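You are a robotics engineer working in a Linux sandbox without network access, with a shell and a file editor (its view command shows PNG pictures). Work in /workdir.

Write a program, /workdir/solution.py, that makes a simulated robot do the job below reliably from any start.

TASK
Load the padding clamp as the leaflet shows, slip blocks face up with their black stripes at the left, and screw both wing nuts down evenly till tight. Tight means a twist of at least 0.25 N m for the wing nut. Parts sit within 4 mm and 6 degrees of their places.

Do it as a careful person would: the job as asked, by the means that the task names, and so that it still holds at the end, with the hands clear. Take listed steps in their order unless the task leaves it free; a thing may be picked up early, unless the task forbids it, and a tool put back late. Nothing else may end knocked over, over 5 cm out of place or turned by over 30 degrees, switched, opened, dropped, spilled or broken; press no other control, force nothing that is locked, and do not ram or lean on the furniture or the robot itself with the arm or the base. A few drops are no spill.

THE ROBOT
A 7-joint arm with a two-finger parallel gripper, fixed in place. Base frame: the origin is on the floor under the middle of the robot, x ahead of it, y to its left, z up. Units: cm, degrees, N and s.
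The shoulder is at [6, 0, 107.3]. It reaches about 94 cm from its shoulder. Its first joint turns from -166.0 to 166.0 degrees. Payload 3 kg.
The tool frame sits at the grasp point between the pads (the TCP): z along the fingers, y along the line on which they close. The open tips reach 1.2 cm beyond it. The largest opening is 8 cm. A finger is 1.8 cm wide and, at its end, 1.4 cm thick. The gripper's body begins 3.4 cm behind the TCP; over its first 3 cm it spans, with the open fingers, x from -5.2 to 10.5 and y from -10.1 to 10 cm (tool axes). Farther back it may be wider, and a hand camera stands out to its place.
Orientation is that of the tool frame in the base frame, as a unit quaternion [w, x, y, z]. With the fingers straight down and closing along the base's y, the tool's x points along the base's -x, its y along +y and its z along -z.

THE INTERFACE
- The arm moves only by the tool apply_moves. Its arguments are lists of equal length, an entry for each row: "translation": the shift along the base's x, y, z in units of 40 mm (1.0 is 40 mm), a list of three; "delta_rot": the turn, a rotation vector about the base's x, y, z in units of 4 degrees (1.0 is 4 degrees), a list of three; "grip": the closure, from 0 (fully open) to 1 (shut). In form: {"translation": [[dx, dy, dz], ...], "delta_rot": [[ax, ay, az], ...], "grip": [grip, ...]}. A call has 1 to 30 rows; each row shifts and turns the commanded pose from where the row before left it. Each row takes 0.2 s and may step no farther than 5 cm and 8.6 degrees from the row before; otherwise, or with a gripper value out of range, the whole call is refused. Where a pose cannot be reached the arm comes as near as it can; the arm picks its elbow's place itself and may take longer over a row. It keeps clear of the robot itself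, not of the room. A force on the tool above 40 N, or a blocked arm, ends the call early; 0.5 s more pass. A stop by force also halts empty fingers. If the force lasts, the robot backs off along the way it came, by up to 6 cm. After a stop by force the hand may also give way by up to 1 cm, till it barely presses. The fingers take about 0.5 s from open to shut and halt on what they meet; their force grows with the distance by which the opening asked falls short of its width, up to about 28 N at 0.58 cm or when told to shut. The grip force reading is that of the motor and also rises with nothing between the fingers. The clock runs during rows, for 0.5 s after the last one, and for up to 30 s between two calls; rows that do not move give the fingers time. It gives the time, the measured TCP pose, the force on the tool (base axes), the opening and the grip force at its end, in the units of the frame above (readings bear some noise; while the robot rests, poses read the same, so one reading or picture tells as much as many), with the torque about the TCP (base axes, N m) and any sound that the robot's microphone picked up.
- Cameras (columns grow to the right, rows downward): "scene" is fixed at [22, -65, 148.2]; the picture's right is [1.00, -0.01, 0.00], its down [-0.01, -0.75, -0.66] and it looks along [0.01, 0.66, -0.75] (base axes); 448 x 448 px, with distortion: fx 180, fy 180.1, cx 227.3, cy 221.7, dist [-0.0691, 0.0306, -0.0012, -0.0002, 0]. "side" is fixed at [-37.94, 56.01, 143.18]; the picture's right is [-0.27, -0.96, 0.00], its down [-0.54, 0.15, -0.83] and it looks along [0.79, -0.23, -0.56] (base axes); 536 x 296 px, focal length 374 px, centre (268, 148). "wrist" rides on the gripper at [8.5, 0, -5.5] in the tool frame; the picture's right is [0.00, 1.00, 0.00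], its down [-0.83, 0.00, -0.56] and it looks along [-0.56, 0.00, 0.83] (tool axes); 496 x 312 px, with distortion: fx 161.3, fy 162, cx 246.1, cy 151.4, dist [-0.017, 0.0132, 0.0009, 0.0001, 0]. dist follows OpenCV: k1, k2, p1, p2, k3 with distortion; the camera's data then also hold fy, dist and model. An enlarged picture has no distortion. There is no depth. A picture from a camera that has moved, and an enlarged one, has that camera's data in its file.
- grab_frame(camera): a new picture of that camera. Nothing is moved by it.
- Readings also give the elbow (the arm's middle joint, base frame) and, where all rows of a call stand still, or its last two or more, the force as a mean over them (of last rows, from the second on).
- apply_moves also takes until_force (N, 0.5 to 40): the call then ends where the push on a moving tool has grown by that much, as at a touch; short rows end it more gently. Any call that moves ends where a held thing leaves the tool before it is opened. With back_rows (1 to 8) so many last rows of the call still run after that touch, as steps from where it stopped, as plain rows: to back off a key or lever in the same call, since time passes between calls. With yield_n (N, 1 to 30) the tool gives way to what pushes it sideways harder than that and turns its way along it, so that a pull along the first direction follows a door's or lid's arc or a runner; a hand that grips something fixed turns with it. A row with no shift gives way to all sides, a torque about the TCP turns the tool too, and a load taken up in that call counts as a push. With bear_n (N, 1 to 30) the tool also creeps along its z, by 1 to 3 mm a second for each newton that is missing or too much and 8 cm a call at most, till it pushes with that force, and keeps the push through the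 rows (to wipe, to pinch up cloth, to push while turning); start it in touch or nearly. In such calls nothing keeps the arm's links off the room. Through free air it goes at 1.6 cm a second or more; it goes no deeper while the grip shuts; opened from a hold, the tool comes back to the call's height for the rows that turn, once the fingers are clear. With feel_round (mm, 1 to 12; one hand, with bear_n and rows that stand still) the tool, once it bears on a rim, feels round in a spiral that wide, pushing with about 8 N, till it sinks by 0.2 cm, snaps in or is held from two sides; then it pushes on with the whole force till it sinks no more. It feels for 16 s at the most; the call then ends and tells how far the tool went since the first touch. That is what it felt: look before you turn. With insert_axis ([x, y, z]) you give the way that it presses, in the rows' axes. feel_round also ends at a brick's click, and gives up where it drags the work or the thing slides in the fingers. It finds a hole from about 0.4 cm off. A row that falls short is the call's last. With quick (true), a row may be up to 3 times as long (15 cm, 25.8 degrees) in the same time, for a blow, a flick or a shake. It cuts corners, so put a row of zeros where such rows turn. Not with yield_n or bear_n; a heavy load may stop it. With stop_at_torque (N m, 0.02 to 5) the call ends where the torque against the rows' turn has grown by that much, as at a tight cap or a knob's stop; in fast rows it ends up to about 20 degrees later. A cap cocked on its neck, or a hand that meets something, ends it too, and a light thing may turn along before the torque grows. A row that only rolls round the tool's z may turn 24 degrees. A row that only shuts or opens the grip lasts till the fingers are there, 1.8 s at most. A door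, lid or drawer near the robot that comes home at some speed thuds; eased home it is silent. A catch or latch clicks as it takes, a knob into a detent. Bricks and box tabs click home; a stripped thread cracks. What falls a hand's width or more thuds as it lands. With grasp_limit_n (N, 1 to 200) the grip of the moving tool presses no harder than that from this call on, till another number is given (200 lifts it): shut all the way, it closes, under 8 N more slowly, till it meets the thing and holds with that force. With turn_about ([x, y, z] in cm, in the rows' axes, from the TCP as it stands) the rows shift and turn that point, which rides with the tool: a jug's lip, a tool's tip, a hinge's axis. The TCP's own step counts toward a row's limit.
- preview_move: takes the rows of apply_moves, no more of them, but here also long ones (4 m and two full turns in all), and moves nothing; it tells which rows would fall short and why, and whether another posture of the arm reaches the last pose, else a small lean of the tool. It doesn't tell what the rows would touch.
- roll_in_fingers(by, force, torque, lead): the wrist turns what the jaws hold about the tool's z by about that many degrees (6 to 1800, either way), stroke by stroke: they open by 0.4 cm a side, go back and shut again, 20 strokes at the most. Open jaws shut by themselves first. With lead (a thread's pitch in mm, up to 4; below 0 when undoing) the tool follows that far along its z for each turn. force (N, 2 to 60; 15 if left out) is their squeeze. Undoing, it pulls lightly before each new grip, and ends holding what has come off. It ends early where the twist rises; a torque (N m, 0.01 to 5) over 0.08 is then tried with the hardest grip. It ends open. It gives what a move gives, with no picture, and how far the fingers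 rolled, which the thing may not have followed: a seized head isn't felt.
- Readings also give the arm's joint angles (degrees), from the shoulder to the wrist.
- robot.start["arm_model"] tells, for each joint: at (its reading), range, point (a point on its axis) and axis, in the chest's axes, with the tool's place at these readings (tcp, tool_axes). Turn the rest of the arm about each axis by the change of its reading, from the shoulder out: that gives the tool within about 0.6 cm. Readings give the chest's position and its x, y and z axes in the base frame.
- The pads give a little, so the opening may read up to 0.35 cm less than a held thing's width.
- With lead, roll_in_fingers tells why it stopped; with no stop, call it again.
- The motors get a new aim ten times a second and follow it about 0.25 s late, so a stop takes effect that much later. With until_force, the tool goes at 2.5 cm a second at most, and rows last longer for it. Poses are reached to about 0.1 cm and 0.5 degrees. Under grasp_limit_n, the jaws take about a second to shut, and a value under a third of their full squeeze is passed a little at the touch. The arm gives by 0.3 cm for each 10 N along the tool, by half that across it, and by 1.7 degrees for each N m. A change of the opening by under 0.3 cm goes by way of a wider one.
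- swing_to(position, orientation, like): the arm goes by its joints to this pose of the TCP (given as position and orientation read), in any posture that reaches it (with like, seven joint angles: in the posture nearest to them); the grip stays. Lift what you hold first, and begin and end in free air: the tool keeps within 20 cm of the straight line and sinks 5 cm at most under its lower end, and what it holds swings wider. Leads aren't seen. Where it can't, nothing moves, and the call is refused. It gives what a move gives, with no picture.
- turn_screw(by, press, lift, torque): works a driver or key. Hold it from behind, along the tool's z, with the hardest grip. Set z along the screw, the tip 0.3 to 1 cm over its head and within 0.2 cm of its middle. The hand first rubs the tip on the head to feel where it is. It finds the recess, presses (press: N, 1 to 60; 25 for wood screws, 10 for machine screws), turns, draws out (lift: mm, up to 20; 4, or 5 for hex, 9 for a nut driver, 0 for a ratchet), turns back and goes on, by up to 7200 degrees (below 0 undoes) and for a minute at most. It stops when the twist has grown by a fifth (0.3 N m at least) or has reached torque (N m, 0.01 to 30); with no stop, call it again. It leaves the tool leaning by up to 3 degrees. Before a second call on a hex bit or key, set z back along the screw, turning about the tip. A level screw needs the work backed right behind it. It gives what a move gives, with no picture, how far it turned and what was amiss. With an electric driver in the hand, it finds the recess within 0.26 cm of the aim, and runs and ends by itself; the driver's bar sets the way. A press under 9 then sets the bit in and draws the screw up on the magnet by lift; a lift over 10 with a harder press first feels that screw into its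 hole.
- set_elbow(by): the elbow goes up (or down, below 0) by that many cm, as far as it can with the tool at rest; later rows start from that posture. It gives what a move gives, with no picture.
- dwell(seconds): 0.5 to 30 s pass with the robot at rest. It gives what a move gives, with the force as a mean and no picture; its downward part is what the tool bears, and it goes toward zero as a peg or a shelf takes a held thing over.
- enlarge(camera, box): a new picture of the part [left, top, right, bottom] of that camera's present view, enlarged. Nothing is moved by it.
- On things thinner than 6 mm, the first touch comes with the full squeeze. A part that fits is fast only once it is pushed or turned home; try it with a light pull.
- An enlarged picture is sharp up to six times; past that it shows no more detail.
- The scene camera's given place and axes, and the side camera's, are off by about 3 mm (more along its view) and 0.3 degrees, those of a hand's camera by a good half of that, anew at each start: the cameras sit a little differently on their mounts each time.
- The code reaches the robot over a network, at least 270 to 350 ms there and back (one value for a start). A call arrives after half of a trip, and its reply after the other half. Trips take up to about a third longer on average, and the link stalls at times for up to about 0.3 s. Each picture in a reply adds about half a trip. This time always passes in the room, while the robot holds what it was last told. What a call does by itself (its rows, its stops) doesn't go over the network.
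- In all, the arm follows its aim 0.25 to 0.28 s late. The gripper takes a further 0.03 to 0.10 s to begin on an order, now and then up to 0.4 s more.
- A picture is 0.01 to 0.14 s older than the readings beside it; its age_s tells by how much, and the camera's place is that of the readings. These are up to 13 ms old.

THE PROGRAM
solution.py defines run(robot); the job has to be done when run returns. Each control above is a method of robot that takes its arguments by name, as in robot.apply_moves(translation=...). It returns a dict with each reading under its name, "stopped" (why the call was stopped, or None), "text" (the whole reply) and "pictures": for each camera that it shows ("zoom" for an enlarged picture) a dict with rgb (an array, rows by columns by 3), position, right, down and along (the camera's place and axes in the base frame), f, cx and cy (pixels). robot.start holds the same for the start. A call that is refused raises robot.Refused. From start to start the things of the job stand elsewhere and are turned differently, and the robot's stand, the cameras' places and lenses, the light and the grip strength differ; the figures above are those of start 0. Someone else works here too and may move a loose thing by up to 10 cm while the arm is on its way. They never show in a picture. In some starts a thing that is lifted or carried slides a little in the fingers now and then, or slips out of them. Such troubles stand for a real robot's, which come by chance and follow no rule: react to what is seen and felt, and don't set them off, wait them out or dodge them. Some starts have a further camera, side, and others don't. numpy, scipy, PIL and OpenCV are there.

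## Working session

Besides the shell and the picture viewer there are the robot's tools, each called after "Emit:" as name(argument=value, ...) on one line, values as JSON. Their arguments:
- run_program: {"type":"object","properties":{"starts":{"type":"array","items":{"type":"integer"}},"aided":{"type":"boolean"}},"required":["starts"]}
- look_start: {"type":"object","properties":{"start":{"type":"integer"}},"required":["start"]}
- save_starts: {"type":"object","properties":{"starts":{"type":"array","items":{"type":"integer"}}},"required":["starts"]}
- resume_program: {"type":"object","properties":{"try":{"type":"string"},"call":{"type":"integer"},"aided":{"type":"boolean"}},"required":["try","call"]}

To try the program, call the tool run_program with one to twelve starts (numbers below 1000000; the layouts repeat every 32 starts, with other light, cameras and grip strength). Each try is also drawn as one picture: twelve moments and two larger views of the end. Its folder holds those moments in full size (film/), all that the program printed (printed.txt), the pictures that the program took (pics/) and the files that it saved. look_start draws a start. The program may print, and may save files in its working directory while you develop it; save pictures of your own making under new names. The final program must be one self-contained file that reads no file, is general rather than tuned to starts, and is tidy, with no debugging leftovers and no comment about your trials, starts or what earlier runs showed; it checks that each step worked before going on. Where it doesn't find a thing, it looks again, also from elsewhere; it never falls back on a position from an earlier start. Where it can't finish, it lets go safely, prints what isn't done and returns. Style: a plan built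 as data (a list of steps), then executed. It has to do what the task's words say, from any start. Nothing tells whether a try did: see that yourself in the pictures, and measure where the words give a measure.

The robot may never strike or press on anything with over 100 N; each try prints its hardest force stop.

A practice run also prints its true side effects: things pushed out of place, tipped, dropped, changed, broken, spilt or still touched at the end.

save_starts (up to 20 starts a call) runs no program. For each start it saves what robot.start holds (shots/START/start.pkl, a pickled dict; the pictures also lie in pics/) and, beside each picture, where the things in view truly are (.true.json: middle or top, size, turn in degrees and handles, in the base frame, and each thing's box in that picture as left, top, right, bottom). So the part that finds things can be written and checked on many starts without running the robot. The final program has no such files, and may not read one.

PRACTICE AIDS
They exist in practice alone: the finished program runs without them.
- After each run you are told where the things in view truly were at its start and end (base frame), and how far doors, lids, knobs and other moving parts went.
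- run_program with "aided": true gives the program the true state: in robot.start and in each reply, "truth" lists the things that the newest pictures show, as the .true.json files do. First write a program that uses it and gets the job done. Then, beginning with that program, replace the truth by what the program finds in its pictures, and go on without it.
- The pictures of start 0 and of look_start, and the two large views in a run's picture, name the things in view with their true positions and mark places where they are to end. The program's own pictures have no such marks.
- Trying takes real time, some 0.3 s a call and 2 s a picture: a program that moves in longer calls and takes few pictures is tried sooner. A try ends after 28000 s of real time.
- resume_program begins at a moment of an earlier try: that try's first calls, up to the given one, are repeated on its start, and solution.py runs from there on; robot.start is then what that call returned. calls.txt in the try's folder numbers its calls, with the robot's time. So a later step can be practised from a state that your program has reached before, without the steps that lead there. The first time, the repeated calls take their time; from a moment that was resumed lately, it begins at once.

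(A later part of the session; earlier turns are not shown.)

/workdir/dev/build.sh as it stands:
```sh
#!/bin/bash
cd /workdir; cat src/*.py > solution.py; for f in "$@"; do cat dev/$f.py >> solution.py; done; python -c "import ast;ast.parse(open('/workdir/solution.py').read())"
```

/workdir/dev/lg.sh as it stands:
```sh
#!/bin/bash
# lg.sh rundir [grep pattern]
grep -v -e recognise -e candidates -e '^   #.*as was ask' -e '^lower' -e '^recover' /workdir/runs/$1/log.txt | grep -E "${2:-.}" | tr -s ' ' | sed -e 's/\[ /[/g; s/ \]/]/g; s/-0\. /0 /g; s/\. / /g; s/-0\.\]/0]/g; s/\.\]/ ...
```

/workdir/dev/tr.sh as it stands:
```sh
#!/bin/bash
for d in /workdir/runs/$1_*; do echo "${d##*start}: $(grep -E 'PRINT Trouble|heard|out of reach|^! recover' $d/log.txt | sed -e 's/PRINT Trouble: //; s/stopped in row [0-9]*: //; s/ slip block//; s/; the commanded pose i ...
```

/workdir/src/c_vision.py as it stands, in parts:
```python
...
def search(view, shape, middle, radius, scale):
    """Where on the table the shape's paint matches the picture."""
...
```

Emit:
run_program(starts=[65,87,70,76,81,90], aided=true)

```text
start 65: the program ran to its end; ended at 674 s after 297 calls; force stops 0; side effects: none; picture: runs/081_start65/film.png
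truly, at the start (base frame, cm): yellow slip block middle [28.4, 60.6, 76.8], turned -35.0 degrees; pink slip block middle [24.4, 50.7, 76.8], turned -33.0 degrees; white slip block middle [63.2, 14.3, 76.8], turned -65.0 degrees; green slip block middle [65.6, 25.4, 76.8], turned 138.0 degrees; plywood pressing board middle [80.3, 30.5, 76.8], turned -17.0 degrees; brown clamp bar middle [43.4, 30.9, 76.7], turned 145.0 degrees; wing nut middle [32.4, 68.1, 77.0], turned 46.0 degrees; wing nut middle [32.0, 75.9, 77.0], turned 60.0 degrees; padding clamp middle [47.5, 44.7, 81.9], turned -45.0 degrees; leaflet middle [59.4, 56.6, 89.3], turned -45.0 degrees
truly, at the end (base frame, cm): yellow slip block middle [47.5, 44.8, 78.4], turned -45.0 degrees; pink slip block middle [47.5, 44.7, 80.0], turned -45.0 degrees; white slip block middle [47.4, 44.7, 81.6], turned -45.0 degrees; green slip block middle [47.7, 44.7, 83.2], turned -45.0 degrees; plywood pressing board middle [47.4, 44.7, 84.8], turned -45.0 degrees; brown clamp bar middle [47.4, 44.8, 86.3], turned 135.0 degrees; wing nut middle [32.4, 68.1, 77.0], turned 46.0 degrees; wing nut middle [32.0, 75.9, 77.0], turned 60.0 degrees; padding clamp middle [47.5, 44.7, 81.9], turned -45.0 degrees; leaflet middle [59.4, 56.6, 89.3], turned -45.0 degrees; red wrapped booklet pack middle [70.1, 70.9, 91.3], turned 133.0 degrees; red wrapped booklet pack middle [70.4, 71.0, 94.7], turned 135.0 degrees; red wrapped booklet pack middle [70.3, 70.8, 98.1], turned 135.0 degrees; red wrapped booklet pack middle [70.0, 71.2, 87.9], turned 135.0 degrees; red wrapped booklet pack middle [70.0, 71.0, 84.5], turned 132.0 degrees; red wrapped booklet pack middle [70.3, 71.0, 81.1], turned 132.0 degrees
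The clamp is loaded and both wing nuts are tight.

start 87: the program ran to its end; ended at 975 s after 396 calls; force stops 0; side effects: none; picture: runs/081_start87/film.png
truly, at the start (base frame, cm): yellow slip block middle [23.0, 59.8, 76.8], turned -42.0 degrees; pink slip block middle [12.8, 58.1, 76.8], turned 130.0 degrees; white slip block middle [49.1, 22.6, 76.8], turned 149.0 degrees; green slip block middle [58.7, 27.9, 76.8], turned -51.0 degrees; plywood pressing board middle [72.2, 30.8, 76.8], turned 126.0 degrees; brown clamp bar middle [28.2, 44.7, 76.7], turned 133.0 degrees; wing nut middle [23.2, 74.1, 77.0], turned 67.0 degrees; wing nut middle [13.7, 77.4, 77.0], turned -36.0 degrees
truly, at the end (base frame, cm): yellow slip block middle [40.5, 44.8, 78.4], turned -45.0 degrees; pink slip block middle [40.6, 44.6, 80.0], turned -45.0 degrees; white slip block middle [40.4, 44.7, 81.6], turned -45.0 degrees; green slip block middle [40.3, 44.7, 83.2], turned -45.0 degrees; plywood pressing board middle [40.4, 44.7, 84.8], turned 135.0 degrees; brown clamp bar middle [42.6, 48.0, 86.1], turned 169.0 degrees; wing nut middle [23.2, 74.1, 77.0], turned 67.0 degrees; wing nut middle [13.7, 77.4, 77.0], turned -36.0 degrees; leaflet middle [49.2, 59.0, 89.3], turned -44.0 degrees; padding clamp middle [40.4, 44.7, 81.9], turned -45.0 degrees; red wrapped booklet pack middle [63.3, 70.8, 98.1], turned 135.0 degrees; red wrapped booklet pack middle [63.3, 71.0, 94.7], turned 135.0 degrees
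Not done: put the clamp bar over the studs

start 70: the program ran to its end; ended at 702 s after 320 calls; force stops 0; side effects: none; picture: runs/081_start70/film.png
truly, at the start (base frame, cm): yellow slip block middle [29.0, 67.5, 76.8], turned 141.0 degrees; pink slip block middle [23.9, 53.4, 76.8], turned -76.0 degrees; white slip block middle [60.9, 14.1, 76.8], turned -45.0 degrees; green slip block middle [65.7, 25.7, 76.8], turned -66.0 degrees; plywood pressing board middle [79.7, 16.1, 76.8], turned 47.0 degrees; brown clamp bar middle [46.3, 29.4, 76.7], turned 141.0 degrees; wing nut middle [42.6, 75.0, 77.0], turned -144.0 degrees; wing nut middle [29.8, 75.6, 77.0], turned -42.0 degrees
truly, at the end (base frame, cm): yellow slip block middle [51.1, 41.3, 78.4], turned -45.0 degrees; pink slip block middle [51.1, 41.3, 80.0], turned -45.0 degrees; white slip block middle [51.0, 41.3, 81.6], turned -45.0 degrees; green slip block middle [51.2, 41.2, 83.2], turned -45.0 degrees; plywood pressing board middle [51.0, 41.3, 84.8], turned 135.0 degrees; brown clamp bar middle [51.1, 41.3, 86.3], turned 135.0 degrees; wing nut middle [42.6, 75.0, 77.0], turned -144.0 degrees; wing nut middle [29.8, 75.6, 77.0], turned -42.0 degrees; padding clamp middle [51.1, 41.2, 81.9], turned -45.0 degrees; leaflet middle [61.3, 54.6, 89.3], turned -45.0 degrees; red wrapped booklet pack middle [73.7, 67.4, 91.3], turned 133.0 degrees; red wrapped booklet pack middle [73.9, 67.5, 94.7], turned 135.0 degrees; red wrapped booklet pack middle [73.9, 67.3, 98.1], turned 135.0 degrees; red wrapped booklet pack middle [73.5, 67.7, 87.9], turned 135.0 degrees; red wrapped booklet pack middle [73.6, 67.5, 84.5], turned 132.0 degrees; red wrapped booklet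 pack middle [73.8, 67.5, 81.1], turned 132.0 degrees
The clamp is loaded and both wing nuts are tight.

start 76: the program ran to its end; ended at 726 s after 303 calls; force stops 0; side effects: none; picture: runs/081_start76/film.png
truly, at the start (base frame, cm): yellow slip block middle [29.1, 62.0, 76.8], turned -34.0 degrees; pink slip block middle [24.0, 52.8, 76.8], turned -38.0 degrees; white slip block middle [60.0, 17.9, 76.8], turned -44.0 degrees; green slip block middle [62.8, 29.3, 76.8], turned 134.0 degrees; plywood pressing board middle [80.8, 22.8, 76.8], turned -122.0 degrees; brown clamp bar middle [39.8, 37.7, 76.7], turned -38.0 degrees; wing nut middle [33.4, 70.9, 77.0], turned 80.0 degrees; wing nut middle [25.6, 78.1, 77.0], turned 130.0 degrees; padding clamp middle [47.5, 44.7, 81.9], turned -45.0 degrees; leaflet middle [59.4, 56.6, 89.3], turned -45.0 degrees
truly, at the end (base frame, cm): yellow slip block middle [47.3, 44.7, 78.4], turned -45.0 degrees; pink slip block middle [47.5, 44.5, 80.0], turned -45.0 degrees; white slip block middle [47.6, 44.8, 81.6], turned -45.0 degrees; green slip block middle [47.5, 44.7, 83.2], turned -45.0 degrees; plywood pressing board middle [47.3, 44.7, 84.8], turned -45.0 degrees; brown clamp bar middle [47.5, 44.7, 86.3], turned -45.0 degrees; wing nut middle [33.4, 70.9, 77.0], turned 80.0 degrees; wing nut middle [25.6, 78.1, 77.0], turned 130.0 degrees; padding clamp middle [47.5, 44.7, 81.9], turned -45.0 degrees; leaflet middle [59.4, 56.6, 89.3], turned -45.0 degrees; red wrapped booklet pack middle [70.1, 70.9, 91.3], turned 133.0 degrees; red wrapped booklet pack middle [70.4, 71.0, 94.7], turned 135.0 degrees; red wrapped booklet pack middle [70.3, 70.8, 98.1], turned 135.0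 degrees; glue bottle middle [86.3, 55.2, 84.7], turned 155.0 degrees; paste brush middle [87.7, 39.6, 76.8], turned 143.0 degrees
The clamp is loaded and both wing nuts are tight.

start 81: the program ran to its end; ended at 759 s after 321 calls; force stops 0; side effects: none; picture: runs/081_start81/film.png
truly, at the start (base frame, cm): yellow slip block middle [64.7, 29.8, 76.8], turned -76.0 degrees; pink slip block middle [55.2, 30.6, 76.8], turned -81.0 degrees; white slip block middle [55.6, -19.5, 76.8], turned 73.0 degrees; green slip block middle [65.4, -14.7, 76.8], turned -92.0 degrees; plywood pressing board middle [76.7, -28.8, 76.8], turned 11.0 degrees; brown clamp bar middle [56.2, 4.8, 76.7], turned -96.0 degrees; wing nut middle [76.4, 34.6, 77.0], turned -151.0 degrees; wing nut middle [84.8, 37.2, 77.0], turned 16.0 degrees; padding clamp middle [65.2, 8.0, 81.9], turned -90.0 degrees; leaflet middle [82.1, 8.0, 89.3], turned -90.0 degrees
truly, at the end (base frame, cm): yellow slip block middle [65.2, 8.0, 78.4], turned -90.0 degrees; pink slip block middle [65.3, 8.0, 80.0], turned -90.0 degrees; white slip block middle [65.2, 8.0, 81.6], turned -90.0 degrees; green slip block middle [65.3, 8.0, 83.2], turned -90.0 degrees; plywood pressing board middle [65.3, 7.9, 84.8], turned 90.0 degrees; brown clamp bar middle [65.3, 8.0, 86.3], turned -90.0 degrees; wing nut middle [76.4, 34.6, 77.0], turned -151.0 degrees; wing nut middle [84.8, 37.2, 77.0], turned 16.0 degrees; padding clamp middle [65.2, 8.0, 81.9], turned -90.0 degrees; leaflet middle [82.1, 8.0, 89.3], turned -90.0 degrees; red wrapped booklet pack middle [99.7, 10.6, 91.3], turned 88.0 degrees; red wrapped booklet pack middle [100.0, 10.5, 94.7], turned 90.0 degrees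; red wrapped booklet pack middle [99.8, 10.9, 87.9], turned 90.0 degrees; red wrapped booklet pack middle [99.8, 10.4, 98.1], turned 90.0 degrees; red wrapped booklet pack middle [99.8, 10.8, 77.7], turned 88.0 degrees; glue bottle middle [100.0, -12.0, 84.7], turned 110.0 degrees
The clamp is loaded and both wing nuts are tight.

start 90: the program ran to its end; ended at 622 s after 274 calls; force stops 0; side effects: none; picture: runs/081_start90/film.png
truly, at the start (base frame, cm): yellow slip block middle [36.9, 61.9, 76.8], turned -43.0 degrees; pink slip block middle [28.3, 54.9, 76.8], turned -45.0 degrees; white slip block middle [62.5, 21.2, 76.8], turned -35.0 degrees; green slip block middle [69.7, 28.0, 76.8], turned -37.0 degrees; plywood pressing board middle [87.2, 20.7, 76.8], turned -137.0 degrees; brown clamp bar middle [45.0, 38.7, 76.7], turned -48.0 degrees; wing nut middle [42.3, 70.8, 77.0], turned 85.0 degrees; wing nut middle [28.2, 69.3, 77.0], turned -165.0 degrees
truly, at the end (base frame, cm): yellow slip block middle [54.5, 44.6, 78.4], turned -45.0 degrees; pink slip block middle [54.7, 44.8, 80.0], turned -45.0 degrees; white slip block middle [54.6, 44.9, 81.6], turned -45.0 degrees; green slip block middle [54.6, 44.9, 83.2], turned -45.0 degrees; plywood pressing board middle [54.8, 44.7, 84.8], turned 135.0 degrees; brown clamp bar middle [54.6, 44.6, 86.3], turned -45.0 degrees; wing nut middle [42.3, 70.8, 77.0], turned 85.0 degrees; wing nut middle [28.2, 69.3, 77.0], turned -165.0 degrees; padding clamp middle [54.6, 44.7, 81.9], turned -45.0 degrees; leaflet middle [66.5, 56.6, 89.3], turned -45.0 degrees; red wrapped booklet pack middle [77.2, 70.9, 91.3], turned 133.0 degrees; red wrapped booklet pack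 middle [77.4, 71.0, 94.7], turned 135.0 degrees; red wrapped booklet pack middle [77.4, 70.8, 98.1], turned 135.0 degrees; red wrapped booklet pack middle [77.0, 71.2, 87.9], turned 135.0 degrees; red wrapped booklet pack middle [77.1, 71.0, 84.5], turned 132.0 degrees; red wrapped booklet pack middle [77.3, 71.0, 81.1], turned 132.0 degrees
The clamp is loaded and both wing nuts are tight.
```

```bash
cd /workdir && dev/tr.sh 081; for s in 65 70 76 87; do echo "== $s"; dev/lg.sh 080_start$s | grep -A12 "DROP pressing" | cut -c1-160 | head -14; done
```

```text
65:  1 the fingers missed the yellow; 1 DROP yellow over the clamp; 1 dropped; 1 DROP white over the clamp; 1 dropped; 1 DROP pressing board over the clamp; 1 dropped;
70:  1 the fingers missed the yellow; 1 DROP pink over the clamp; 1 dropped; 1 DROP green over the clamp; 1 dropped; 1 DROP clamp bar over the clamp; 1 dropped;
76:  1 DROP yellow over the clamp; 1 dropped; 1 DROP white over the clamp; 1 dropped; 1 the held thing left the tool now the measured one; 1 DROP pressing board over the clamp; 1 dropped;
81:  1 the held thing left the tool now the measured one; 1 DROP yellow over the clamp; 1 dropped; 1 DROP white over the clamp; 1 dropped; 1 DROP pressing board over the clamp; 1 dropped;
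87:  1 DROP pink over the clamp; 1 dropped; 1 DROP green over the clamp; 1 dropped; 1 DROP clamp bar over the clamp; 1 dropped; 7 the clamp bar is not in sight;
90:  1 DROP pink over the clamp; 1 dropped; 1 DROP green over the clamp; 1 dropped; 1 DROP clamp bar over the clamp; 1 dropped;
== 65
PRINT Trouble: DROP pressing board on mouth
fit_slab/fit_seated v77 pressing board q 0.95 [0.03 -0.25 8.04 1.91 0.32 -0.02] d [0.03 -0.25 0.04 1.91 0.32 -0.02] err [0.05 0.17 -0.46] -0.3 tilt 12
G clamp bar [6 0 1.5 -180] w2.8 c1.0 True
fit_slab/fit_loose v78 clamp bar q 0.74 [6.85 -12.56 0 9.57] d [0.14 0.02 0 0.02] err [-0.04 0.06 0] -0.6 tilt 0
fit_slab/fit_loose v78 clamp bar q 0.76 [7.14 -12.53 0.16 9.58 0.37 -0.78] d [0.42 0 0.16 0.02 0.37 -0.78] err [0.25 0.1 0.16] -0.6 tilt 0
pick #245 t558 [12.76 -11.64 1.57 189.55 0.14 0.07] w 2.76 j3 6.8 ([-0.5, 0.7, 0.0], 22.4)
gauge_hold/<genexpr> v79 clamp bar q 0.66 [0.28 2.12 14.67 -19.8 0.32 -0.16] d [0.06 -0.03 0.06 -0.02 -0.07 -0.18] err [0.09 0.06 0.07] 0.0 tilt 0
gauge_hold/<genexpr> v79 clamp bar q 0.66 [0.28 2.12 14.66 -19.8 0.27 -0.15] d [0.06 -0.03 0.05 -0.01 -0.12 -0.17] err [0.09 0.06 0.06] 0.0 tilt 0
insert/check_clamp v80 padding clamp q 0.67 [-0.02 0.03 0 0.16] d [-0.02 0.03 0 0.16] err [-0.01 0.02 0] -0.0 tilt 0
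insert #253 t574 [6.02 -0.09 11.22 180.27 -0.39 -0.34] w 2.76 j3 12.7 ([0.4, 0.1, 1.0], 21.8)
fit_slab/fit_seated v81 clamp bar q 0.88 [-0.03 0.11 10.22 0.13 2.86 -2.42] d [-0.03 0.11 0.62 0.13 2.86 -2.42] err [0.08 0.06 0.12] -0.1 tilt 5
PRINT Trouble: the clamp bar does not lie in its place
recover/follow_clamp v82 padding clamp q 0.72 [-0.09 0.13 0 -0.1] d [-0.09 0.13 0 -0.1] err [-0.08 0.12 0] -0.3 tilt 0
== 70
PRINT Trouble: DROP pressing board on mouth
fit_slab/fit_seated v91 pressing board q 0.96 [-0.04 -0.19 8.07 1.62 0.35 -0.04] d [-0.04 -0.19 0.07 1.62 0.35 -0.04] err [0.03 0.1 -0.43] 0.5 tilt 12
G clamp bar [6 0 1.5 -180] w2.8 c1.0 True
fit_slab/fit_loose v92 clamp bar q 0.79 [5.01 -11.65 0 5.69] d [0.02 -0.05 0 0.03] err [0.05 0.02 0] -0.4 tilt 0
fit_slab/fit_loose v92 clamp bar q 0.77 [5.33 -11.51 0.17 5.71 0.28 5.44] d [0.34 0.06 0.17 0.05 0.28 5.44] err [0.37 0.1 0.16] -0.4 tilt 0
pick #280 t634 [11.12 -11.11 1.56 185.56 0.04 0.11] w 2.78 j3 11.3 ([0.0, 0.1, 0.0], 22.4)
gauge_hold/<genexpr> v93 clamp bar q 0.83 [0.44 2.21 14.89 -19.99 0.2 0.14] d [0.07 -0.03 0.12 -0.11 0.26 -0.03] err [0.09 -0.05 0.09] -0.1 tilt 0
gauge_hold/<genexpr> v93 clamp bar q 0.83 [0.44 2.21 14.9 -19.99 0.28 0.08] d [0.07 -0.03 0.13 -0.11 0.33 -0.09] err [0.09 -0.05 0.1] -0.1 tilt 0
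insert/check_clamp v94 padding clamp q 0.85 [-0.09 -0.06 0 0.21] d [-0.09 -0.06 0 0.21] err [-0.09 -0.12 0] 0.1 tilt 0
insert #288 t650 [6.12 0.14 11.15 179.9 0.15 0.06] w 2.78 j3 15.9 ([0.5, 0.1, 1.1], 21.8)
fit_slab/fit_seated v95 clamp bar q 0.81 [0 0.14 9.69 0.09 0.03 -0.2] d [0 0.14 0.09 0.09 0.03 -0.2] err [0.07 0.01 0.09] 0.0 tilt 0
PRINT The clamp is loaded and both wing nuts are tight.
end 292 654.2 cpu 157
== 76
PRINT Trouble: DROP pressing board on mouth
fit_slab/fit_seated v83 pressing board q 0.97 [-0.01 -0.15 8.06 2.44 0.62 -0.02] d [-0.01 -0.15 0.06 2.44 0.62 -0.02] err [0.1 0.08 -0.44] 0.3 tilt 12
G clamp bar [-10.72 0 1.66 0 12 0] w2.8 c1.6 False
fit_slab/fit_loose v84 clamp bar q 0.88 [-0.55 -10.47 0 7.34] d [0.02 -0.05 0 -0.2] err [-0.04 -0.06 0] 0.2 tilt 0
fit_slab/fit_loose v84 clamp bar q 0.90 [-0.58 -10.47 0.35 7.45 -1.23 -0.38] d [-0.01 -0.04 0.35 -0.08 -1.23 -0.38] err [-0.09 -0.06 0.35] 0.3 tilt 0
pick #260 t627 [-11.23 -11.88 1.63 7.11 11.99 0.24] w 2.74 j3 18.9 ([0.3, 0.0, 0.3], 29.8)
put_down #265 t641 [-38.58 -3.5 7.7 7.11 12.09 0.21] w 7.97 j3 1.3 ([0.7, -0.3, 0.1], 0.1)
G clamp bar [2.92 0 1.66 -180 12 0] w2.8 c0.0 True
fit_slab/fit_loose v85 clamp bar q 0.95 [-27.88 -1.92 0 7.57] d [0.1 0.16 0 0.17] err [0.01] -0.6 tilt 0
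fit_slab/fit_loose v85 clamp bar q 0.96 [-27.87 -1.92 0.04 7.58 0.18 -0.36] d [0.1 0.15 0.04 0.18 0.18 -0.36] err [0.02 0 0.04] -0.5 tilt 0
pick #272 t658 [-25.1 -1.5 1.62 187.71 11.76 0.02] w 2.74 j3 19.2 ([0.3, -0.6, -0.3], 29.9)
 #273  9: the held thing left the tool; the commanded pose is [-0.2, 1.6, 0.7]
! insert #273  9: the held thing left the tool
== 87
PRINT Trouble: DROP pressing board on mouth
fit_slab/fit_seated v68 pressing board q 0.99 [1.33 -0.1 8.14 1.37 -0.26 -0.03] d [1.33 -0.1 0.14 1.37 -0.26 -0.03] err [0.89 0.27 -0.86] 1.3 tilt 13
PRINT Trouble: the pressing board does not lie in its place
recover/follow_clamp v69 padding clamp q 0.87 [0.09 0.02 0 0.09] d [0.09 0.02 0 0.09] err [0.14 0.04 0] 0.0 tilt 0
fit_slab/fit_seated v70 pressing board q 0.72 [0.14 -0.35 9.57 -0.06 -4.77 0.32] d [0.14 -0.35 1.57 -0.06 -4.77 0.32] err [-0.37 0.01 0.57] -0.1 tilt 13
G pressing board [-0.08 0 1.66 -180 12 0] w5.4 c0.0 True
fit_slab/fit_loose v71 pressing board q 0.92 [1.14 -1.71 0 0] d [1 -1.36 0 0.06] err [0.7 -1.34 -9] -0.1 tilt 13
fit_slab/fit_loose v71 pressing board q 0.91 [0.57 -0.49 9 0.74 -3.02 -11.58] d [0.38 -0.14 -0.61 0.79 1.75 -11.83] err [0.09 0.04 -0.01] 0.7 tilt 13
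! choose_grasp #231 the hand cannot get at the pressing board
! pick #231 the hand cannot get at the pressing board
PRINT Trouble: the hand cannot get at the pressing board
recover/follow_clamp v72 padding clamp q 0.85 [0.09 0.09 0 0.08] d [0.09 0.09 0 0.08] err [0.15 0.11 0] 0.0 tilt 0
fit_slab/fit_seated v73 pressing board q 0.62 [0.5 -0.32 9.24 0.43 -3.46 -0.54] d [0.5 -0.32 1.24 0.43 -3.46 -0.54] err [0.01 0.06 0.24] 0.4 tilt 13
```

```bash
cd /workdir && dev/build.sh && awk 'length>120' solution.py | wc -l && (python -m pyflakes solution.py 2>&1 | head) ; grep -n -i -E "open\(|pickle|truth|LOG|spy|debug|start [0-9]|trial|imwrite|np\.load" solution.py; wc -l solution.py; cp solution.py dev/solution_v8_clean.py; rm -rf dev/src_v8; cp -r src dev/src_v8; md5sum solution.py
```

```text
0
python3.13: No module named pyflakes
276:    red, green, blue = np.moveaxis(np.log(np.asarray(rgb, np.float32) + 30), -1, 0)
1427 solution.py
a8a84339fec19f58950aab1a43f2627c  solution.py
```

Emit:
run_program(starts=[109223,110248,111273,112298,113323,114348,115373,116398,117423,118448,119473,120498])

```text
start 109223: the program ran to its end; ended at 1039 s after 441 calls; force stops 0; side effects: none; picture: runs/082_start109223/film.png
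truly, at the start (base frame, cm): yellow slip block middle [30.4, 57.3, 76.8], turned -47.0 degrees; pink slip block middle [22.2, 53.8, 76.8], turned -44.0 degrees; white slip block middle [53.8, 16.4, 76.8], turned -39.0 degrees; green slip block middle [67.8, 21.1, 76.8], turned -12.0 degrees; plywood pressing board middle [78.7, 26.6, 76.8], turned -35.0 degrees; brown clamp bar middle [28.7, 38.4, 76.7], turned -43.0 degrees; wing nut middle [36.2, 72.3, 77.0], turned -90.0 degrees; wing nut middle [24.6, 71.0, 77.0], turned -50.0 degrees
truly, at the end (base frame, cm): yellow slip block middle [44.1, 41.2, 78.3], turned -45.0 degrees; pink slip block middle [44.0, 41.2, 79.9], turned -45.0 degrees; white slip block middle [44.0, 41.3, 81.5], turned -45.0 degrees; green slip block middle [44.1, 41.2, 83.1], turned -45.0 degrees; plywood pressing board middle [44.1, 41.2, 84.7], turned -45.0 degrees; brown clamp bar middle [44.0, 41.2, 86.2], turned -45.0 degrees; wing nut middle [37.1, 48.1, 88.0], turned -21.0 degrees; wing nut middle [50.9, 34.2, 88.0], turned -120.0 degrees; padding clamp middle [44.0, 41.1, 81.9], turned -45.0 degrees; leaflet middle [55.9, 53.1, 89.3], turned -45.0 degrees; red wrapped booklet pack middle [66.8, 67.3, 98.1], turned 135.0 degrees; red wrapped booklet pack middle [66.8, 67.5, 94.7], turned 135.0 degrees
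The clamp is loaded and both wing nuts are tight.

start 110248: the program ran to its end; ended at 1244 s after 524 calls; force stops 0; side effects: none; picture: runs/082_start110248/film.png
truly, at the start (base frame, cm): yellow slip block middle [32.9, 54.7, 76.8], turned -49.0 degrees; pink slip block middle [25.8, 44.9, 76.8], turned 129.0 degrees; white slip block middle [58.5, 11.7, 76.8], turned -69.0 degrees; green slip block middle [64.5, 20.2, 76.8], turned -40.0 degrees; plywood pressing board middle [76.1, 25.5, 76.8], turned 4.0 degrees; brown clamp bar middle [44.0, 28.1, 76.7], turned -41.0 degrees; wing nut middle [38.2, 66.0, 77.0], turned 178.0 degrees; wing nut middle [23.1, 73.2, 77.0], turned 179.0 degrees; padding clamp middle [47.5, 37.6, 81.9], turned -45.0 degrees; leaflet middle [59.4, 49.5, 89.3], turned -45.0 degrees
truly, at the end (base frame, cm): yellow slip block middle [47.6, 37.8, 78.3], turned -45.0 degrees; pink slip block middle [47.5, 37.6, 79.9], turned -45.0 degrees; white slip block middle [47.4, 37.7, 81.5], turned -45.0 degrees; green slip block middle [47.7, 37.7, 83.1], turned -45.0 degrees; plywood pressing board middle [47.5, 37.5, 84.7], turned -45.0 degrees; brown clamp bar middle [47.6, 37.6, 86.2], turned -45.0 degrees; wing nut middle [40.6, 44.6, 88.0], turned -93.0 degrees; wing nut middle [54.4, 30.7, 88.0], turned -102.0 degrees; leaflet middle [59.4, 49.5, 89.3], turned -45.0 degrees; padding clamp middle [47.5, 37.6, 81.9], turned -45.0 degrees; red wrapped booklet pack middle [70.3, 63.8, 98.1], turned 135.0 degrees; red wrapped booklet pack middle [70.4, 63.9, 94.7], turned 135.0 degrees
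Trouble: the yellow slip block is no longer where it was
Trouble: the white slip block is no longer where it was
The clamp is loaded and both wing nuts are tight.

start 111273: the program ran to its end; ended at 1129 s after 468 calls; force stops 0; side effects: none; picture: runs/082_start111273/film.png
truly, at the start (base frame, cm): yellow slip block middle [18.0, 55.4, 76.8], turned -41.0 degrees; pink slip block middle [8.6, 50.8, 76.8], turned 158.0 degrees; white slip block middle [42.8, 14.5, 76.8], turned -48.0 degrees; green slip block middle [50.1, 21.3, 76.8], turned -50.0 degrees; plywood pressing board middle [66.0, 19.5, 76.8], turned -140.0 degrees; brown clamp bar middle [27.4, 30.0, 76.7], turned -43.0 degrees; wing nut middle [25.1, 69.5, 77.0], turned 99.0 degrees; wing nut middle [5.1, 63.1, 77.0], turned -141.0 degrees; leaflet middle [45.3, 49.5, 89.3], turned -45.0 degrees; padding clamp middle [33.4, 37.6, 81.9], turned -45.0 degrees; red wrapped booklet pack middle [56.2, 63.8, 98.1], turned 135.0 degrees; paste brush middle [73.5, 32.5, 76.8], turned 143.0 degrees; red wrapped booklet pack middle [56.2, 63.9, 94.7], turned 135.0 degrees; glue bottle middle [72.1, 48.1, 84.7], turned 155.0 degrees; red wrapped booklet pack middle [56.0, 63.9, 91.3], turned 133.0 degrees; red wrapped booklet pack middle [55.8, 64.1, 87.9], turned 135.0 degrees
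truly, at the end (base frame, cm): yellow slip block middle [33.5, 37.7, 78.3], turned -45.0 degrees; pink slip block middle [33.5, 37.7, 79.9], turned -45.0 degrees; white slip block middle [33.4, 37.8, 81.5], turned -45.0 degrees; green slip block middle [33.4, 37.6, 83.1], turned -45.0 degrees; plywood pressing board middle [33.4, 37.5, 84.7], turned 135.0 degrees; brown clamp bar middle [33.5, 37.7, 86.2], turned -45.0 degrees; wing nut middle [26.5, 44.6, 88.0], turned -85.0 degrees; wing nut middle [40.3, 30.7, 88.0], turned -92.0 degrees; padding clamp middle [33.4, 37.6, 81.9], turned -45.0 degrees; leaflet middle [45.3, 49.5, 89.3], turned -45.0 degrees; red wrapped booklet pack middle [56.2, 63.8, 98.1], turned 135.0 degrees; red wrapped booklet pack middle [56.2, 63.9, 94.7], turned 135.0 degrees
The clamp is loaded and both wing nuts are tight.

start 112298: the program ran to its end; ended at 1163 s after 480 calls; force stops 0; side effects: none; picture: runs/082_start112298/film.png
truly, at the start (base frame, cm): yellow slip block middle [28.5, 55.4, 76.8], turned -38.0 degrees; pink slip block middle [24.1, 46.1, 76.8], turned -30.0 degrees; white slip block middle [59.5, 13.8, 76.8], turned -38.0 degrees; green slip block middle [64.7, 22.0, 76.8], turned -42.0 degrees; plywood pressing board middle [83.5, 24.4, 76.8], turned 135.0 degrees; brown clamp bar middle [42.9, 29.7, 76.7], turned -49.0 degrees; wing nut middle [29.3, 66.7, 77.0], turned -53.0 degrees; wing nut middle [18.1, 64.8, 77.0], turned 35.0 degrees; padding clamp middle [47.5, 37.6, 81.9], turned -45.0 degrees; leaflet middle [59.0, 49.2, 89.3], turned -45.0 degrees
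truly, at the end (base frame, cm): yellow slip block middle [47.5, 37.5, 78.3], turned -46.0 degrees; pink slip block middle [47.6, 37.7, 79.9], turned -45.0 degrees; white slip block middle [47.6, 37.7, 81.5], turned -45.0 degrees; green slip block middle [47.5, 37.5, 83.1], turned -45.0 degrees; plywood pressing board middle [47.6, 37.7, 84.7], turned 135.0 degrees; brown clamp bar middle [47.6, 37.5, 86.2], turned -46.0 degrees; wing nut middle [40.6, 44.5, 88.0], turned -89.0 degrees; wing nut middle [54.4, 30.6, 88.0], turned 78.0 degrees; leaflet middle [59.0, 49.2, 89.3], turned -45.0 degrees; padding clamp middle [47.5, 37.6, 81.9], turned -45.0 degrees; red wrapped booklet pack middle [70.3, 63.8, 98.1], turned 135.0 degrees; red wrapped booklet pack middle [70.4, 63.9, 94.7], turned 135.0 degrees
Trouble: the fingers met something above the pink slip block
The clamp is loaded and both wing nuts are tight.

start 113323: the program ran to its end; ended at 1160 s after 486 calls; force stops 0; side effects: none; picture: runs/082_start113323/film.png
truly, at the start (base frame, cm): yellow slip block middle [29.2, 58.3, 76.8], turned -45.0 degrees; pink slip block middle [21.5, 50.1, 76.8], turned 139.0 degrees; white slip block middle [58.2, 14.5, 76.8], turned -41.0 degrees; green slip block middle [66.3, 17.9, 76.8], turned -47.0 degrees; plywood pressing board middle [79.9, 22.1, 76.8], turned -104.0 degrees; brown clamp bar middle [41.9, 27.6, 76.7], turned -30.0 degrees; wing nut middle [37.8, 50.7, 77.0], turned 19.0 degrees; wing nut middle [38.8, 66.0, 77.0], turned -108.0 degrees; padding clamp middle [47.5, 37.6, 81.9], turned -45.0 degrees; leaflet middle [59.4, 49.5, 89.3], turned -45.0 degrees
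truly, at the end (base frame, cm): yellow slip block middle [47.6, 37.7, 78.3], turned -45.0 degrees; pink slip block middle [47.6, 37.6, 79.9], turned -45.0 degrees; white slip block middle [47.6, 37.6, 81.5], turned -45.0 degrees; green slip block middle [47.6, 37.7, 83.1], turned -45.0 degrees; plywood pressing board middle [47.4, 37.6, 84.7], turned -45.0 degrees; brown clamp bar middle [47.5, 37.6, 86.2], turned -45.0 degrees; wing nut middle [54.4, 30.7, 87.9], turned 80.0 degrees; wing nut middle [40.6, 44.6, 88.0], turned 11.0 degrees; padding clamp middle [47.5, 37.6, 81.9], turned -45.0 degrees; leaflet middle [59.4, 49.5, 89.3], turned -45.0 degrees; red wrapped booklet pack middle [70.3, 63.8, 98.1], turned 135.0 degrees; red wrapped booklet pack middle [70.4, 63.9, 94.7], turned 135.0 degrees
Trouble: the fingers met something above the pink slip block
The clamp is loaded and both wing nuts are tight.

start 114348: the program ran to its end; ended at 1167 s after 497 calls; force stops 0; side effects: none; picture: runs/082_start114348/film.png
truly, at the start (base frame, cm): yellow slip block middle [29.1, 62.0, 76.8], turned -34.0 degrees; pink slip block middle [24.0, 52.8, 76.8], turned -38.0 degrees; white slip block middle [60.0, 17.9, 76.8], turned -44.0 degrees; green slip block middle [62.8, 29.3, 76.8], turned 134.0 degrees; plywood pressing board middle [80.8, 22.8, 76.8], turned -122.0 degrees; brown clamp bar middle [39.8, 37.7, 76.7], turned -38.0 degrees; wing nut middle [33.4, 70.9, 77.0], turned 80.0 degrees; wing nut middle [25.6, 78.1, 77.0], turned 130.0 degrees; padding clamp middle [47.5, 44.7, 81.9], turned -45.0 degrees
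truly, at the end (base frame, cm): yellow slip block middle [47.5, 44.8, 78.3], turned -45.0 degrees; pink slip block middle [47.5, 44.8, 79.9], turned -45.0 degrees; white slip block middle [47.6, 44.8, 81.5], turned -45.0 degrees; green slip block middle [47.5, 44.7, 83.1], turned -45.0 degrees; plywood pressing board middle [47.4, 44.8, 84.7], turned -45.0 degrees; brown clamp bar middle [47.4, 44.7, 86.2], turned -45.0 degrees; wing nut middle [40.6, 51.6, 88.0], turned 167.0 degrees; wing nut middle [54.4, 37.7, 88.0], turned 82.0 degrees; padding clamp middle [47.5, 44.7, 81.9], turned -45.0 degrees; leaflet middle [59.4, 56.6, 89.3], turned -45.0 degrees; red wrapped booklet pack middle [70.3, 70.8, 98.1], turned 135.0 degrees; red wrapped booklet pack middle [70.4, 71.0, 94.7], turned 135.0 degrees
Trouble: stopped in row 8: the held thing left the tool; the commanded pose is now the measured one
Trouble: the pressing board does not lie in its place
The clamp is loaded and both wing nuts are tight.

start 115373: the program ran to its end; ended at 1134 s after 476 calls; force stops 0; side effects: none; picture: runs/082_start115373/film.png
truly, at the start (base frame, cm): yellow slip block middle [25.6, 57.4, 76.8], turned -57.0 degrees; pink slip block middle [9.1, 59.1, 76.8], turned 137.0 degrees; white slip block middle [52.9, 18.3, 76.8], turned -36.0 degrees; green slip block middle [63.0, 23.2, 76.8], turned -45.0 degrees; plywood pressing board middle [78.3, 28.2, 76.8], turned -38.0 degrees; brown clamp bar middle [36.1, 32.5, 76.7], turned -44.0 degrees; wing nut middle [32.9, 71.6, 77.0], turned -127.0 degrees; wing nut middle [12.6, 69.7, 77.0], turned 149.0 degrees; padding clamp middle [44.0, 41.2, 81.9], turned -45.0 degrees; leaflet middle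 [55.9, 53.1, 89.3], turned -45.0 degrees
truly, at the end (base frame, cm): yellow slip block middle [44.0, 41.2, 78.3], turned -45.0 degrees; pink slip block middle [44.0, 41.2, 79.9], turned -45.0 degrees; white slip block middle [44.1, 41.1, 81.5], turned -45.0 degrees; green slip block middle [43.9, 41.3, 83.1], turned -45.0 degrees; plywood pressing board middle [43.8, 41.2, 84.7], turned -45.0 degrees; brown clamp bar middle [43.9, 41.1, 86.2], turned -45.0 degrees; wing nut middle [37.0, 48.1, 88.0], turned -19.0 degrees; wing nut middle [50.9, 34.2, 88.0], turned 69.0 degrees; leaflet middle [55.9, 53.1, 89.3], turned -45.0 degrees; padding clamp middle [44.0, 41.1, 81.9], turned -45.0 degrees; red wrapped booklet pack middle [66.8, 67.3, 98.1], turned 135.0 degrees; red wrapped booklet pack middle [66.8, 67.5, 94.7], turned 135.0 degrees
Trouble: the fingers met something above the white slip block
The clamp is loaded and both wing nuts are tight.

start 116398: the program ran to its end; ended at 1118 s after 465 calls; force stops 0; side effects: none; picture: runs/082_start116398/film.png
truly, at the start (base frame, cm): yellow slip block middle [31.6, 45.8, 76.8], turned -63.0 degrees; pink slip block middle [18.9, 44.7, 76.8], turned -40.0 degrees; white slip block middle [59.5, 3.8, 76.8], turned -48.0 degrees; green slip block middle [66.1, 8.5, 76.8], turned -41.0 degrees; plywood pressing board middle [77.8, 16.4, 76.8], turned 68.0 degrees; brown clamp bar middle [43.2, 19.8, 76.7], turned -28.0 degrees; wing nut middle [35.0, 60.1, 77.0], turned 94.0 degrees; wing nut middle [27.7, 62.3, 77.0], turned 156.0 degrees
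truly, at the end (base frame, cm): yellow slip block middle [47.6, 30.5, 78.3], turned -45.0 degrees; pink slip block middle [47.6, 30.5, 79.9], turned -45.0 degrees; white slip block middle [47.5, 30.6, 81.5], turned -45.0 degrees; green slip block middle [47.4, 30.7, 83.1], turned -45.0 degrees; plywood pressing board middle [47.5, 30.5, 84.7], turned 135.0 degrees; brown clamp bar middle [47.6, 30.5, 86.2], turned -45.0 degrees; wing nut middle [40.6, 37.5, 88.0], turned -178.0 degrees; wing nut middle [54.4, 23.6, 88.0], turned 139.0 degrees; leaflet middle [58.7, 42.6, 89.3], turned -44.0 degrees; padding clamp middle [47.5, 30.5, 81.9], turned -45.0 degrees; red wrapped booklet pack middle [70.3, 56.7, 98.1], turned 135.0 degrees; red wrapped booklet pack middle [70.4, 56.9, 94.7], turned 135.0 degrees
Trouble: stopped in row 22: the held thing left the tool; the commanded pose is now the measured one
The clamp is loaded and both wing nuts are tight.

start 117423: the program ran to its end; ended at 1110 s after 445 calls; force stops 0; side effects: none; picture: runs/082_start117423/film.png
truly, at the start (base frame, cm): yellow slip block middle [11.1, 69.1, 76.8], turned -17.0 degrees; pink slip block middle [10.0, 51.8, 76.8], turned -49.0 degrees; white slip block middle [48.8, 16.0, 76.8], turned 149.0 degrees; green slip block middle [53.4, 24.4, 76.8], turned -43.0 degrees; plywood pressing board middle [67.8, 23.8, 76.8], turned -50.0 degrees; brown clamp bar middle [31.7, 32.5, 76.7], turned -47.0 degrees; wing nut middle [26.7, 75.0, 77.0], turned -117.0 degrees; wing nut middle [24.7, 65.9, 77.0], turned 58.0 degrees; padding clamp middle [36.9, 41.2, 81.9], turned -45.0 degrees; leaflet middle [48.8, 53.1, 89.3], turned -45.0 degrees
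truly, at the end (base frame, cm): yellow slip block middle [37.1, 41.2, 78.3], turned -45.0 degrees; pink slip block middle [37.0, 41.2, 79.9], turned -45.0 degrees; white slip block middle [36.8, 41.2, 81.5], turned -45.0 degrees; green slip block middle [37.0, 41.1, 83.1], turned -45.0 degrees; plywood pressing board middle [36.9, 41.1, 84.7], turned -45.0 degrees; brown clamp bar middle [37.0, 41.2, 86.2], turned -45.0 degrees; wing nut middle [30.0, 48.1, 88.0], turned 30.0 degrees; wing nut middle [43.9, 34.2, 88.0], turned 153.0 degrees; leaflet middle [48.8, 53.1, 89.3], turned -45.0 degrees; padding clamp middle [36.9, 41.1, 81.9], turned -45.0 degrees; red wrapped booklet pack middle [59.7, 67.3, 98.1], turned 135.0 degrees; red wrapped booklet pack middle [59.8, 67.5, 94.7], turned 135.0 degrees
The clamp is loaded and both wing nuts are tight.

start 118448: the program ran to its end; ended at 1101 s after 440 calls; force stops 0; side effects: none; picture: runs/082_start118448/film.png
truly, at the start (base frame, cm): yellow slip block middle [26.1, 59.4, 76.8], turned -48.0 degrees; pink slip block middle [18.8, 53.5, 76.8], turned 135.0 degrees; white slip block middle [59.4, 10.5, 76.8], turned 167.0 degrees; green slip block middle [60.5, 26.6, 76.8], turned -46.0 degrees; plywood pressing board middle [77.7, 26.7, 76.8], turned -41.0 degrees; brown clamp bar middle [42.6, 27.1, 76.7], turned -59.0 degrees; wing nut middle [36.0, 71.8, 77.0], turned -85.0 degrees; wing nut middle [25.9, 72.9, 77.0], turned -55.0 degrees; padding clamp middle [44.0, 41.2, 81.9], turned -45.0 degrees; leaflet middle [55.4, 52.9, 89.3], turned -45.0 degrees
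truly, at the end (base frame, cm): yellow slip block middle [44.1, 41.3, 78.3], turned -45.0 degrees; pink slip block middle [44.0, 41.2, 79.9], turned -45.0 degrees; white slip block middle [44.1, 41.2, 81.5], turned -45.0 degrees; green slip block middle [43.9, 41.1, 83.1], turned -45.0 degrees; plywood pressing board middle [44.0, 41.3, 84.7], turned -45.0 degrees; brown clamp bar middle [44.1, 41.2, 86.2], turned -45.0 degrees; wing nut middle [37.1, 48.1, 88.0], turned -8.0 degrees; wing nut middle [50.9, 34.2, 88.0], turned -98.0 degrees; leaflet middle [55.4, 52.9, 89.3], turned -45.0 degrees; padding clamp middle [44.0, 41.2, 81.9], turned -45.0 degrees; red wrapped booklet pack middle [66.8, 67.3, 98.1], turned 135.0 degrees; red wrapped booklet pack middle [66.8, 67.5, 94.7], turned 135.0 degrees
The clamp is loaded and both wing nuts are tight.

start 119473: the program ran to its end; ended at 1219 s after 504 calls; force stops 0; side effects: none; picture: runs/082_start119473/film.png
truly, at the start (base frame, cm): yellow slip block middle [64.7, 29.8, 76.8], turned -76.0 degrees; pink slip block middle [55.2, 30.6, 76.8], turned -81.0 degrees; white slip block middle [55.6, -19.5, 76.8], turned 73.0 degrees; green slip block middle [65.4, -14.7, 76.8], turned -92.0 degrees; plywood pressing board middle [76.7, -28.8, 76.8], turned 11.0 degrees; brown clamp bar middle [56.2, 4.8, 76.7], turned -96.0 degrees; wing nut middle [76.4, 34.6, 77.0], turned -151.0 degrees; wing nut middle [84.8, 37.2, 77.0], turned 16.0 degrees
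truly, at the end (base frame, cm): yellow slip block middle [65.1, 7.9, 78.3], turned -90.0 degrees; pink slip block middle [65.3, 8.0, 79.9], turned -90.0 degrees; white slip block middle [65.3, 8.0, 81.5], turned -90.0 degrees; green slip block middle [65.3, 8.2, 83.1], turned -90.0 degrees; plywood pressing board middle [65.3, 8.1, 84.7], turned 90.0 degrees; brown clamp bar middle [65.2, 8.1, 86.2], turned -90.0 degrees; wing nut middle [65.2, -1.8, 88.0], turned -71.0 degrees; wing nut middle [65.2, 17.8, 88.0], turned -26.0 degrees; padding clamp middle [65.2, 8.0, 81.9], turned -90.0 degrees; leaflet middle [82.1, 8.0, 89.3], turned -90.0 degrees; red wrapped booklet pack middle [99.8, 10.4, 98.1], turned 90.0 degrees; red wrapped booklet pack middle [100.0, 10.5, 94.7], turned 90.0 degrees
Trouble: stopped in row 7: the held thing left the tool; the commanded pose is now the measured one
Trouble: the fingers met something above the green slip block
The clamp is loaded and both wing nuts are tight.

start 120498: the program ran to its end; ended at 1121 s after 460 calls; force stops 0; side effects: none; picture: runs/082_start120498/film.png
truly, at the start (base frame, cm): yellow slip block middle [16.1, 61.0, 76.8], turned 149.0 degrees; pink slip block middle [15.6, 47.2, 76.8], turned -46.0 degrees; white slip block middle [51.1, 14.5, 76.8], turned -42.0 degrees; green slip block middle [53.8, 25.6, 76.8], turned -58.0 degrees; plywood pressing board middle [70.8, 19.4, 76.8], turned -141.0 degrees; brown clamp bar middle [34.1, 27.8, 76.7], turned -35.0 degrees; wing nut middle [26.9, 69.2, 77.0], turned 45.0 degrees; wing nut middle [15.7, 75.5, 77.0], turned 122.0 degrees; padding clamp middle [36.9, 41.2, 81.9], turned -45.0 degrees
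truly, at the end (base frame, cm): yellow slip block middle [36.9, 41.1, 78.3], turned -45.0 degrees; pink slip block middle [36.9, 41.2, 79.9], turned -45.0 degrees; white slip block middle [36.9, 41.2, 81.5], turned -45.0 degrees; green slip block middle [37.0, 41.1, 83.1], turned -45.0 degrees; plywood pressing board middle [36.9, 41.2, 84.7], turned 135.0 degrees; brown clamp bar middle [36.9, 41.2, 86.2], turned -45.0 degrees; wing nut middle [30.0, 48.1, 88.0], turned 19.0 degrees; wing nut middle [43.8, 34.2, 88.0], turned 156.0 degrees; padding clamp middle [36.9, 41.2, 81.9], turned -45.0 degrees; leaflet middle [48.8, 53.1, 89.3], turned -45.0 degrees; red wrapped booklet pack middle [59.7, 67.3, 98.1], turned 135.0 degrees; red wrapped booklet pack middle [59.8, 67.5, 94.7], turned 135.0 degrees
Trouble: the fingers met something above the white slip block
The clamp is loaded and both wing nuts are tight.
```

```bash
cd /workdir && ls runs/082_start112298 runs/082_start112298/pics | head -30; sed -n 1,5p runs/082_start112298/calls.txt | cut -c1-250; cat dev/vw.py; for s in 112298 113323 115373 119473 120498; do echo == $s; grep -n "until_force" runs/082_start$s/calls.txt | head -3 | cut -c1-200; done
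```

```text
runs/082_start112298:
calls.txt
film
film.png
pics
printed.txt
solution.py

runs/082_start112298/pics:
000_scene.json
000_scene.png
000_side.json
000_side.png
000_wrist.json
000_wrist.png
002_zoom.json
002_zoom.png
005_zoom.json
005_zoom.png
007_zoom.json
007_zoom.png
010_zoom.json
010_zoom.png
012_zoom.json
012_zoom.png
015_zoom.json
015_zoom.png
017_zoom.json
017_zoom.png
021_zoom.json
1 3.1 s apply_moves
2 3.4 s enlarge
3 14.0 s apply_moves
4 14.4 s enlarge
5 18.6 s apply_moves
from data import *
import sys
g=load_src('a','b','c','d','e'); globals().update({k:v for k,v in g.items() if k[0]!='_'}); np.set_printoptions(precision=2,suppress=True,linewidth=200)
SH={k+' slip block':v for k,v in BLOCKS.items()}; SH.update({'pressing board':BOARD,'clamp bar':BAR,'wing nut':NUT,'padding clamp':CLAMP,'leaflet':LEAFLET})
def recs(run): return pickle.load(open(glob.glob('/workdir/runs/%s/views.pkl'%run)[0],'rb'))
def vw(r): return View(np.float32(cv2.imdecode(r['png'],1)*r.get('gain',1.0)),r['focal'],r['centre'],r['camera'],r['blinds'])
def pic(r,w=420,fits=True):
    v=vw(r); return draw(g,v,[(SH[f[1]],f[3]) for f in r.get('fits',[]) if f[1] in SH] if fits else [],w/max(v.rgb.shape[:2]))
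if __name__=='__main__':
    ims=[]
    for a in sys.argv[3:]:
        run,ns=a.split(':'); R=recs(run)
        ims+=[pic(R[abs(int(n))],int(sys.argv[1]),n[0]!='-') for n in ns.split(',')]
    sheet(ims,int(sys.argv[2]),'/workdir/pics/v.png')
== 112298
== 113323
== 115373
== 119473
== 120498
```

```bash
cd /workdir && cat > dev/m4.py <<'EOF'
import sys,glob,cv2,numpy as np,re
ims=[]
for a in sys.argv[2:]:
    run,rng=a.split(':'); lo,hi=map(int,rng.split('-'))
    for f in sorted(glob.glob(f'/workdir/runs/{run}/pics/*_zoom.png')):
        n=int(re.search(r'(\d+)_zoom',f)[1])
        if lo<=n<=hi:
            im=cv2.imread(f); s=240/max(im.shape[:2]); im=cv2.resize(im,None,fx=s,fy=s,interpolation=cv2.INTER_AREA)
            c=np.zeros((200,240,3),np.uint8); h=min(200,im.shape[0]); c[:h,:im.shape[1]]=im[:h,:240]
            cv2.putText(c,str(n),(3,195),0,0.6,(0,255,255),2); ims.append(c)
C=int(sys.argv[1]); ims+=[np.zeros_like(ims[0])]*(-len(ims)%C)
cv2.imwrite('/workdir/pics/m4.png',np.vstack([np.hstack(ims[i:i+C]) for i in range(0,len(ims),C)]))
EOF
python dev/m4.py 6 082_start112298:40-110; ls runs/082_start112298/pics/*zoom.png | wc -l
```

```text
61
```

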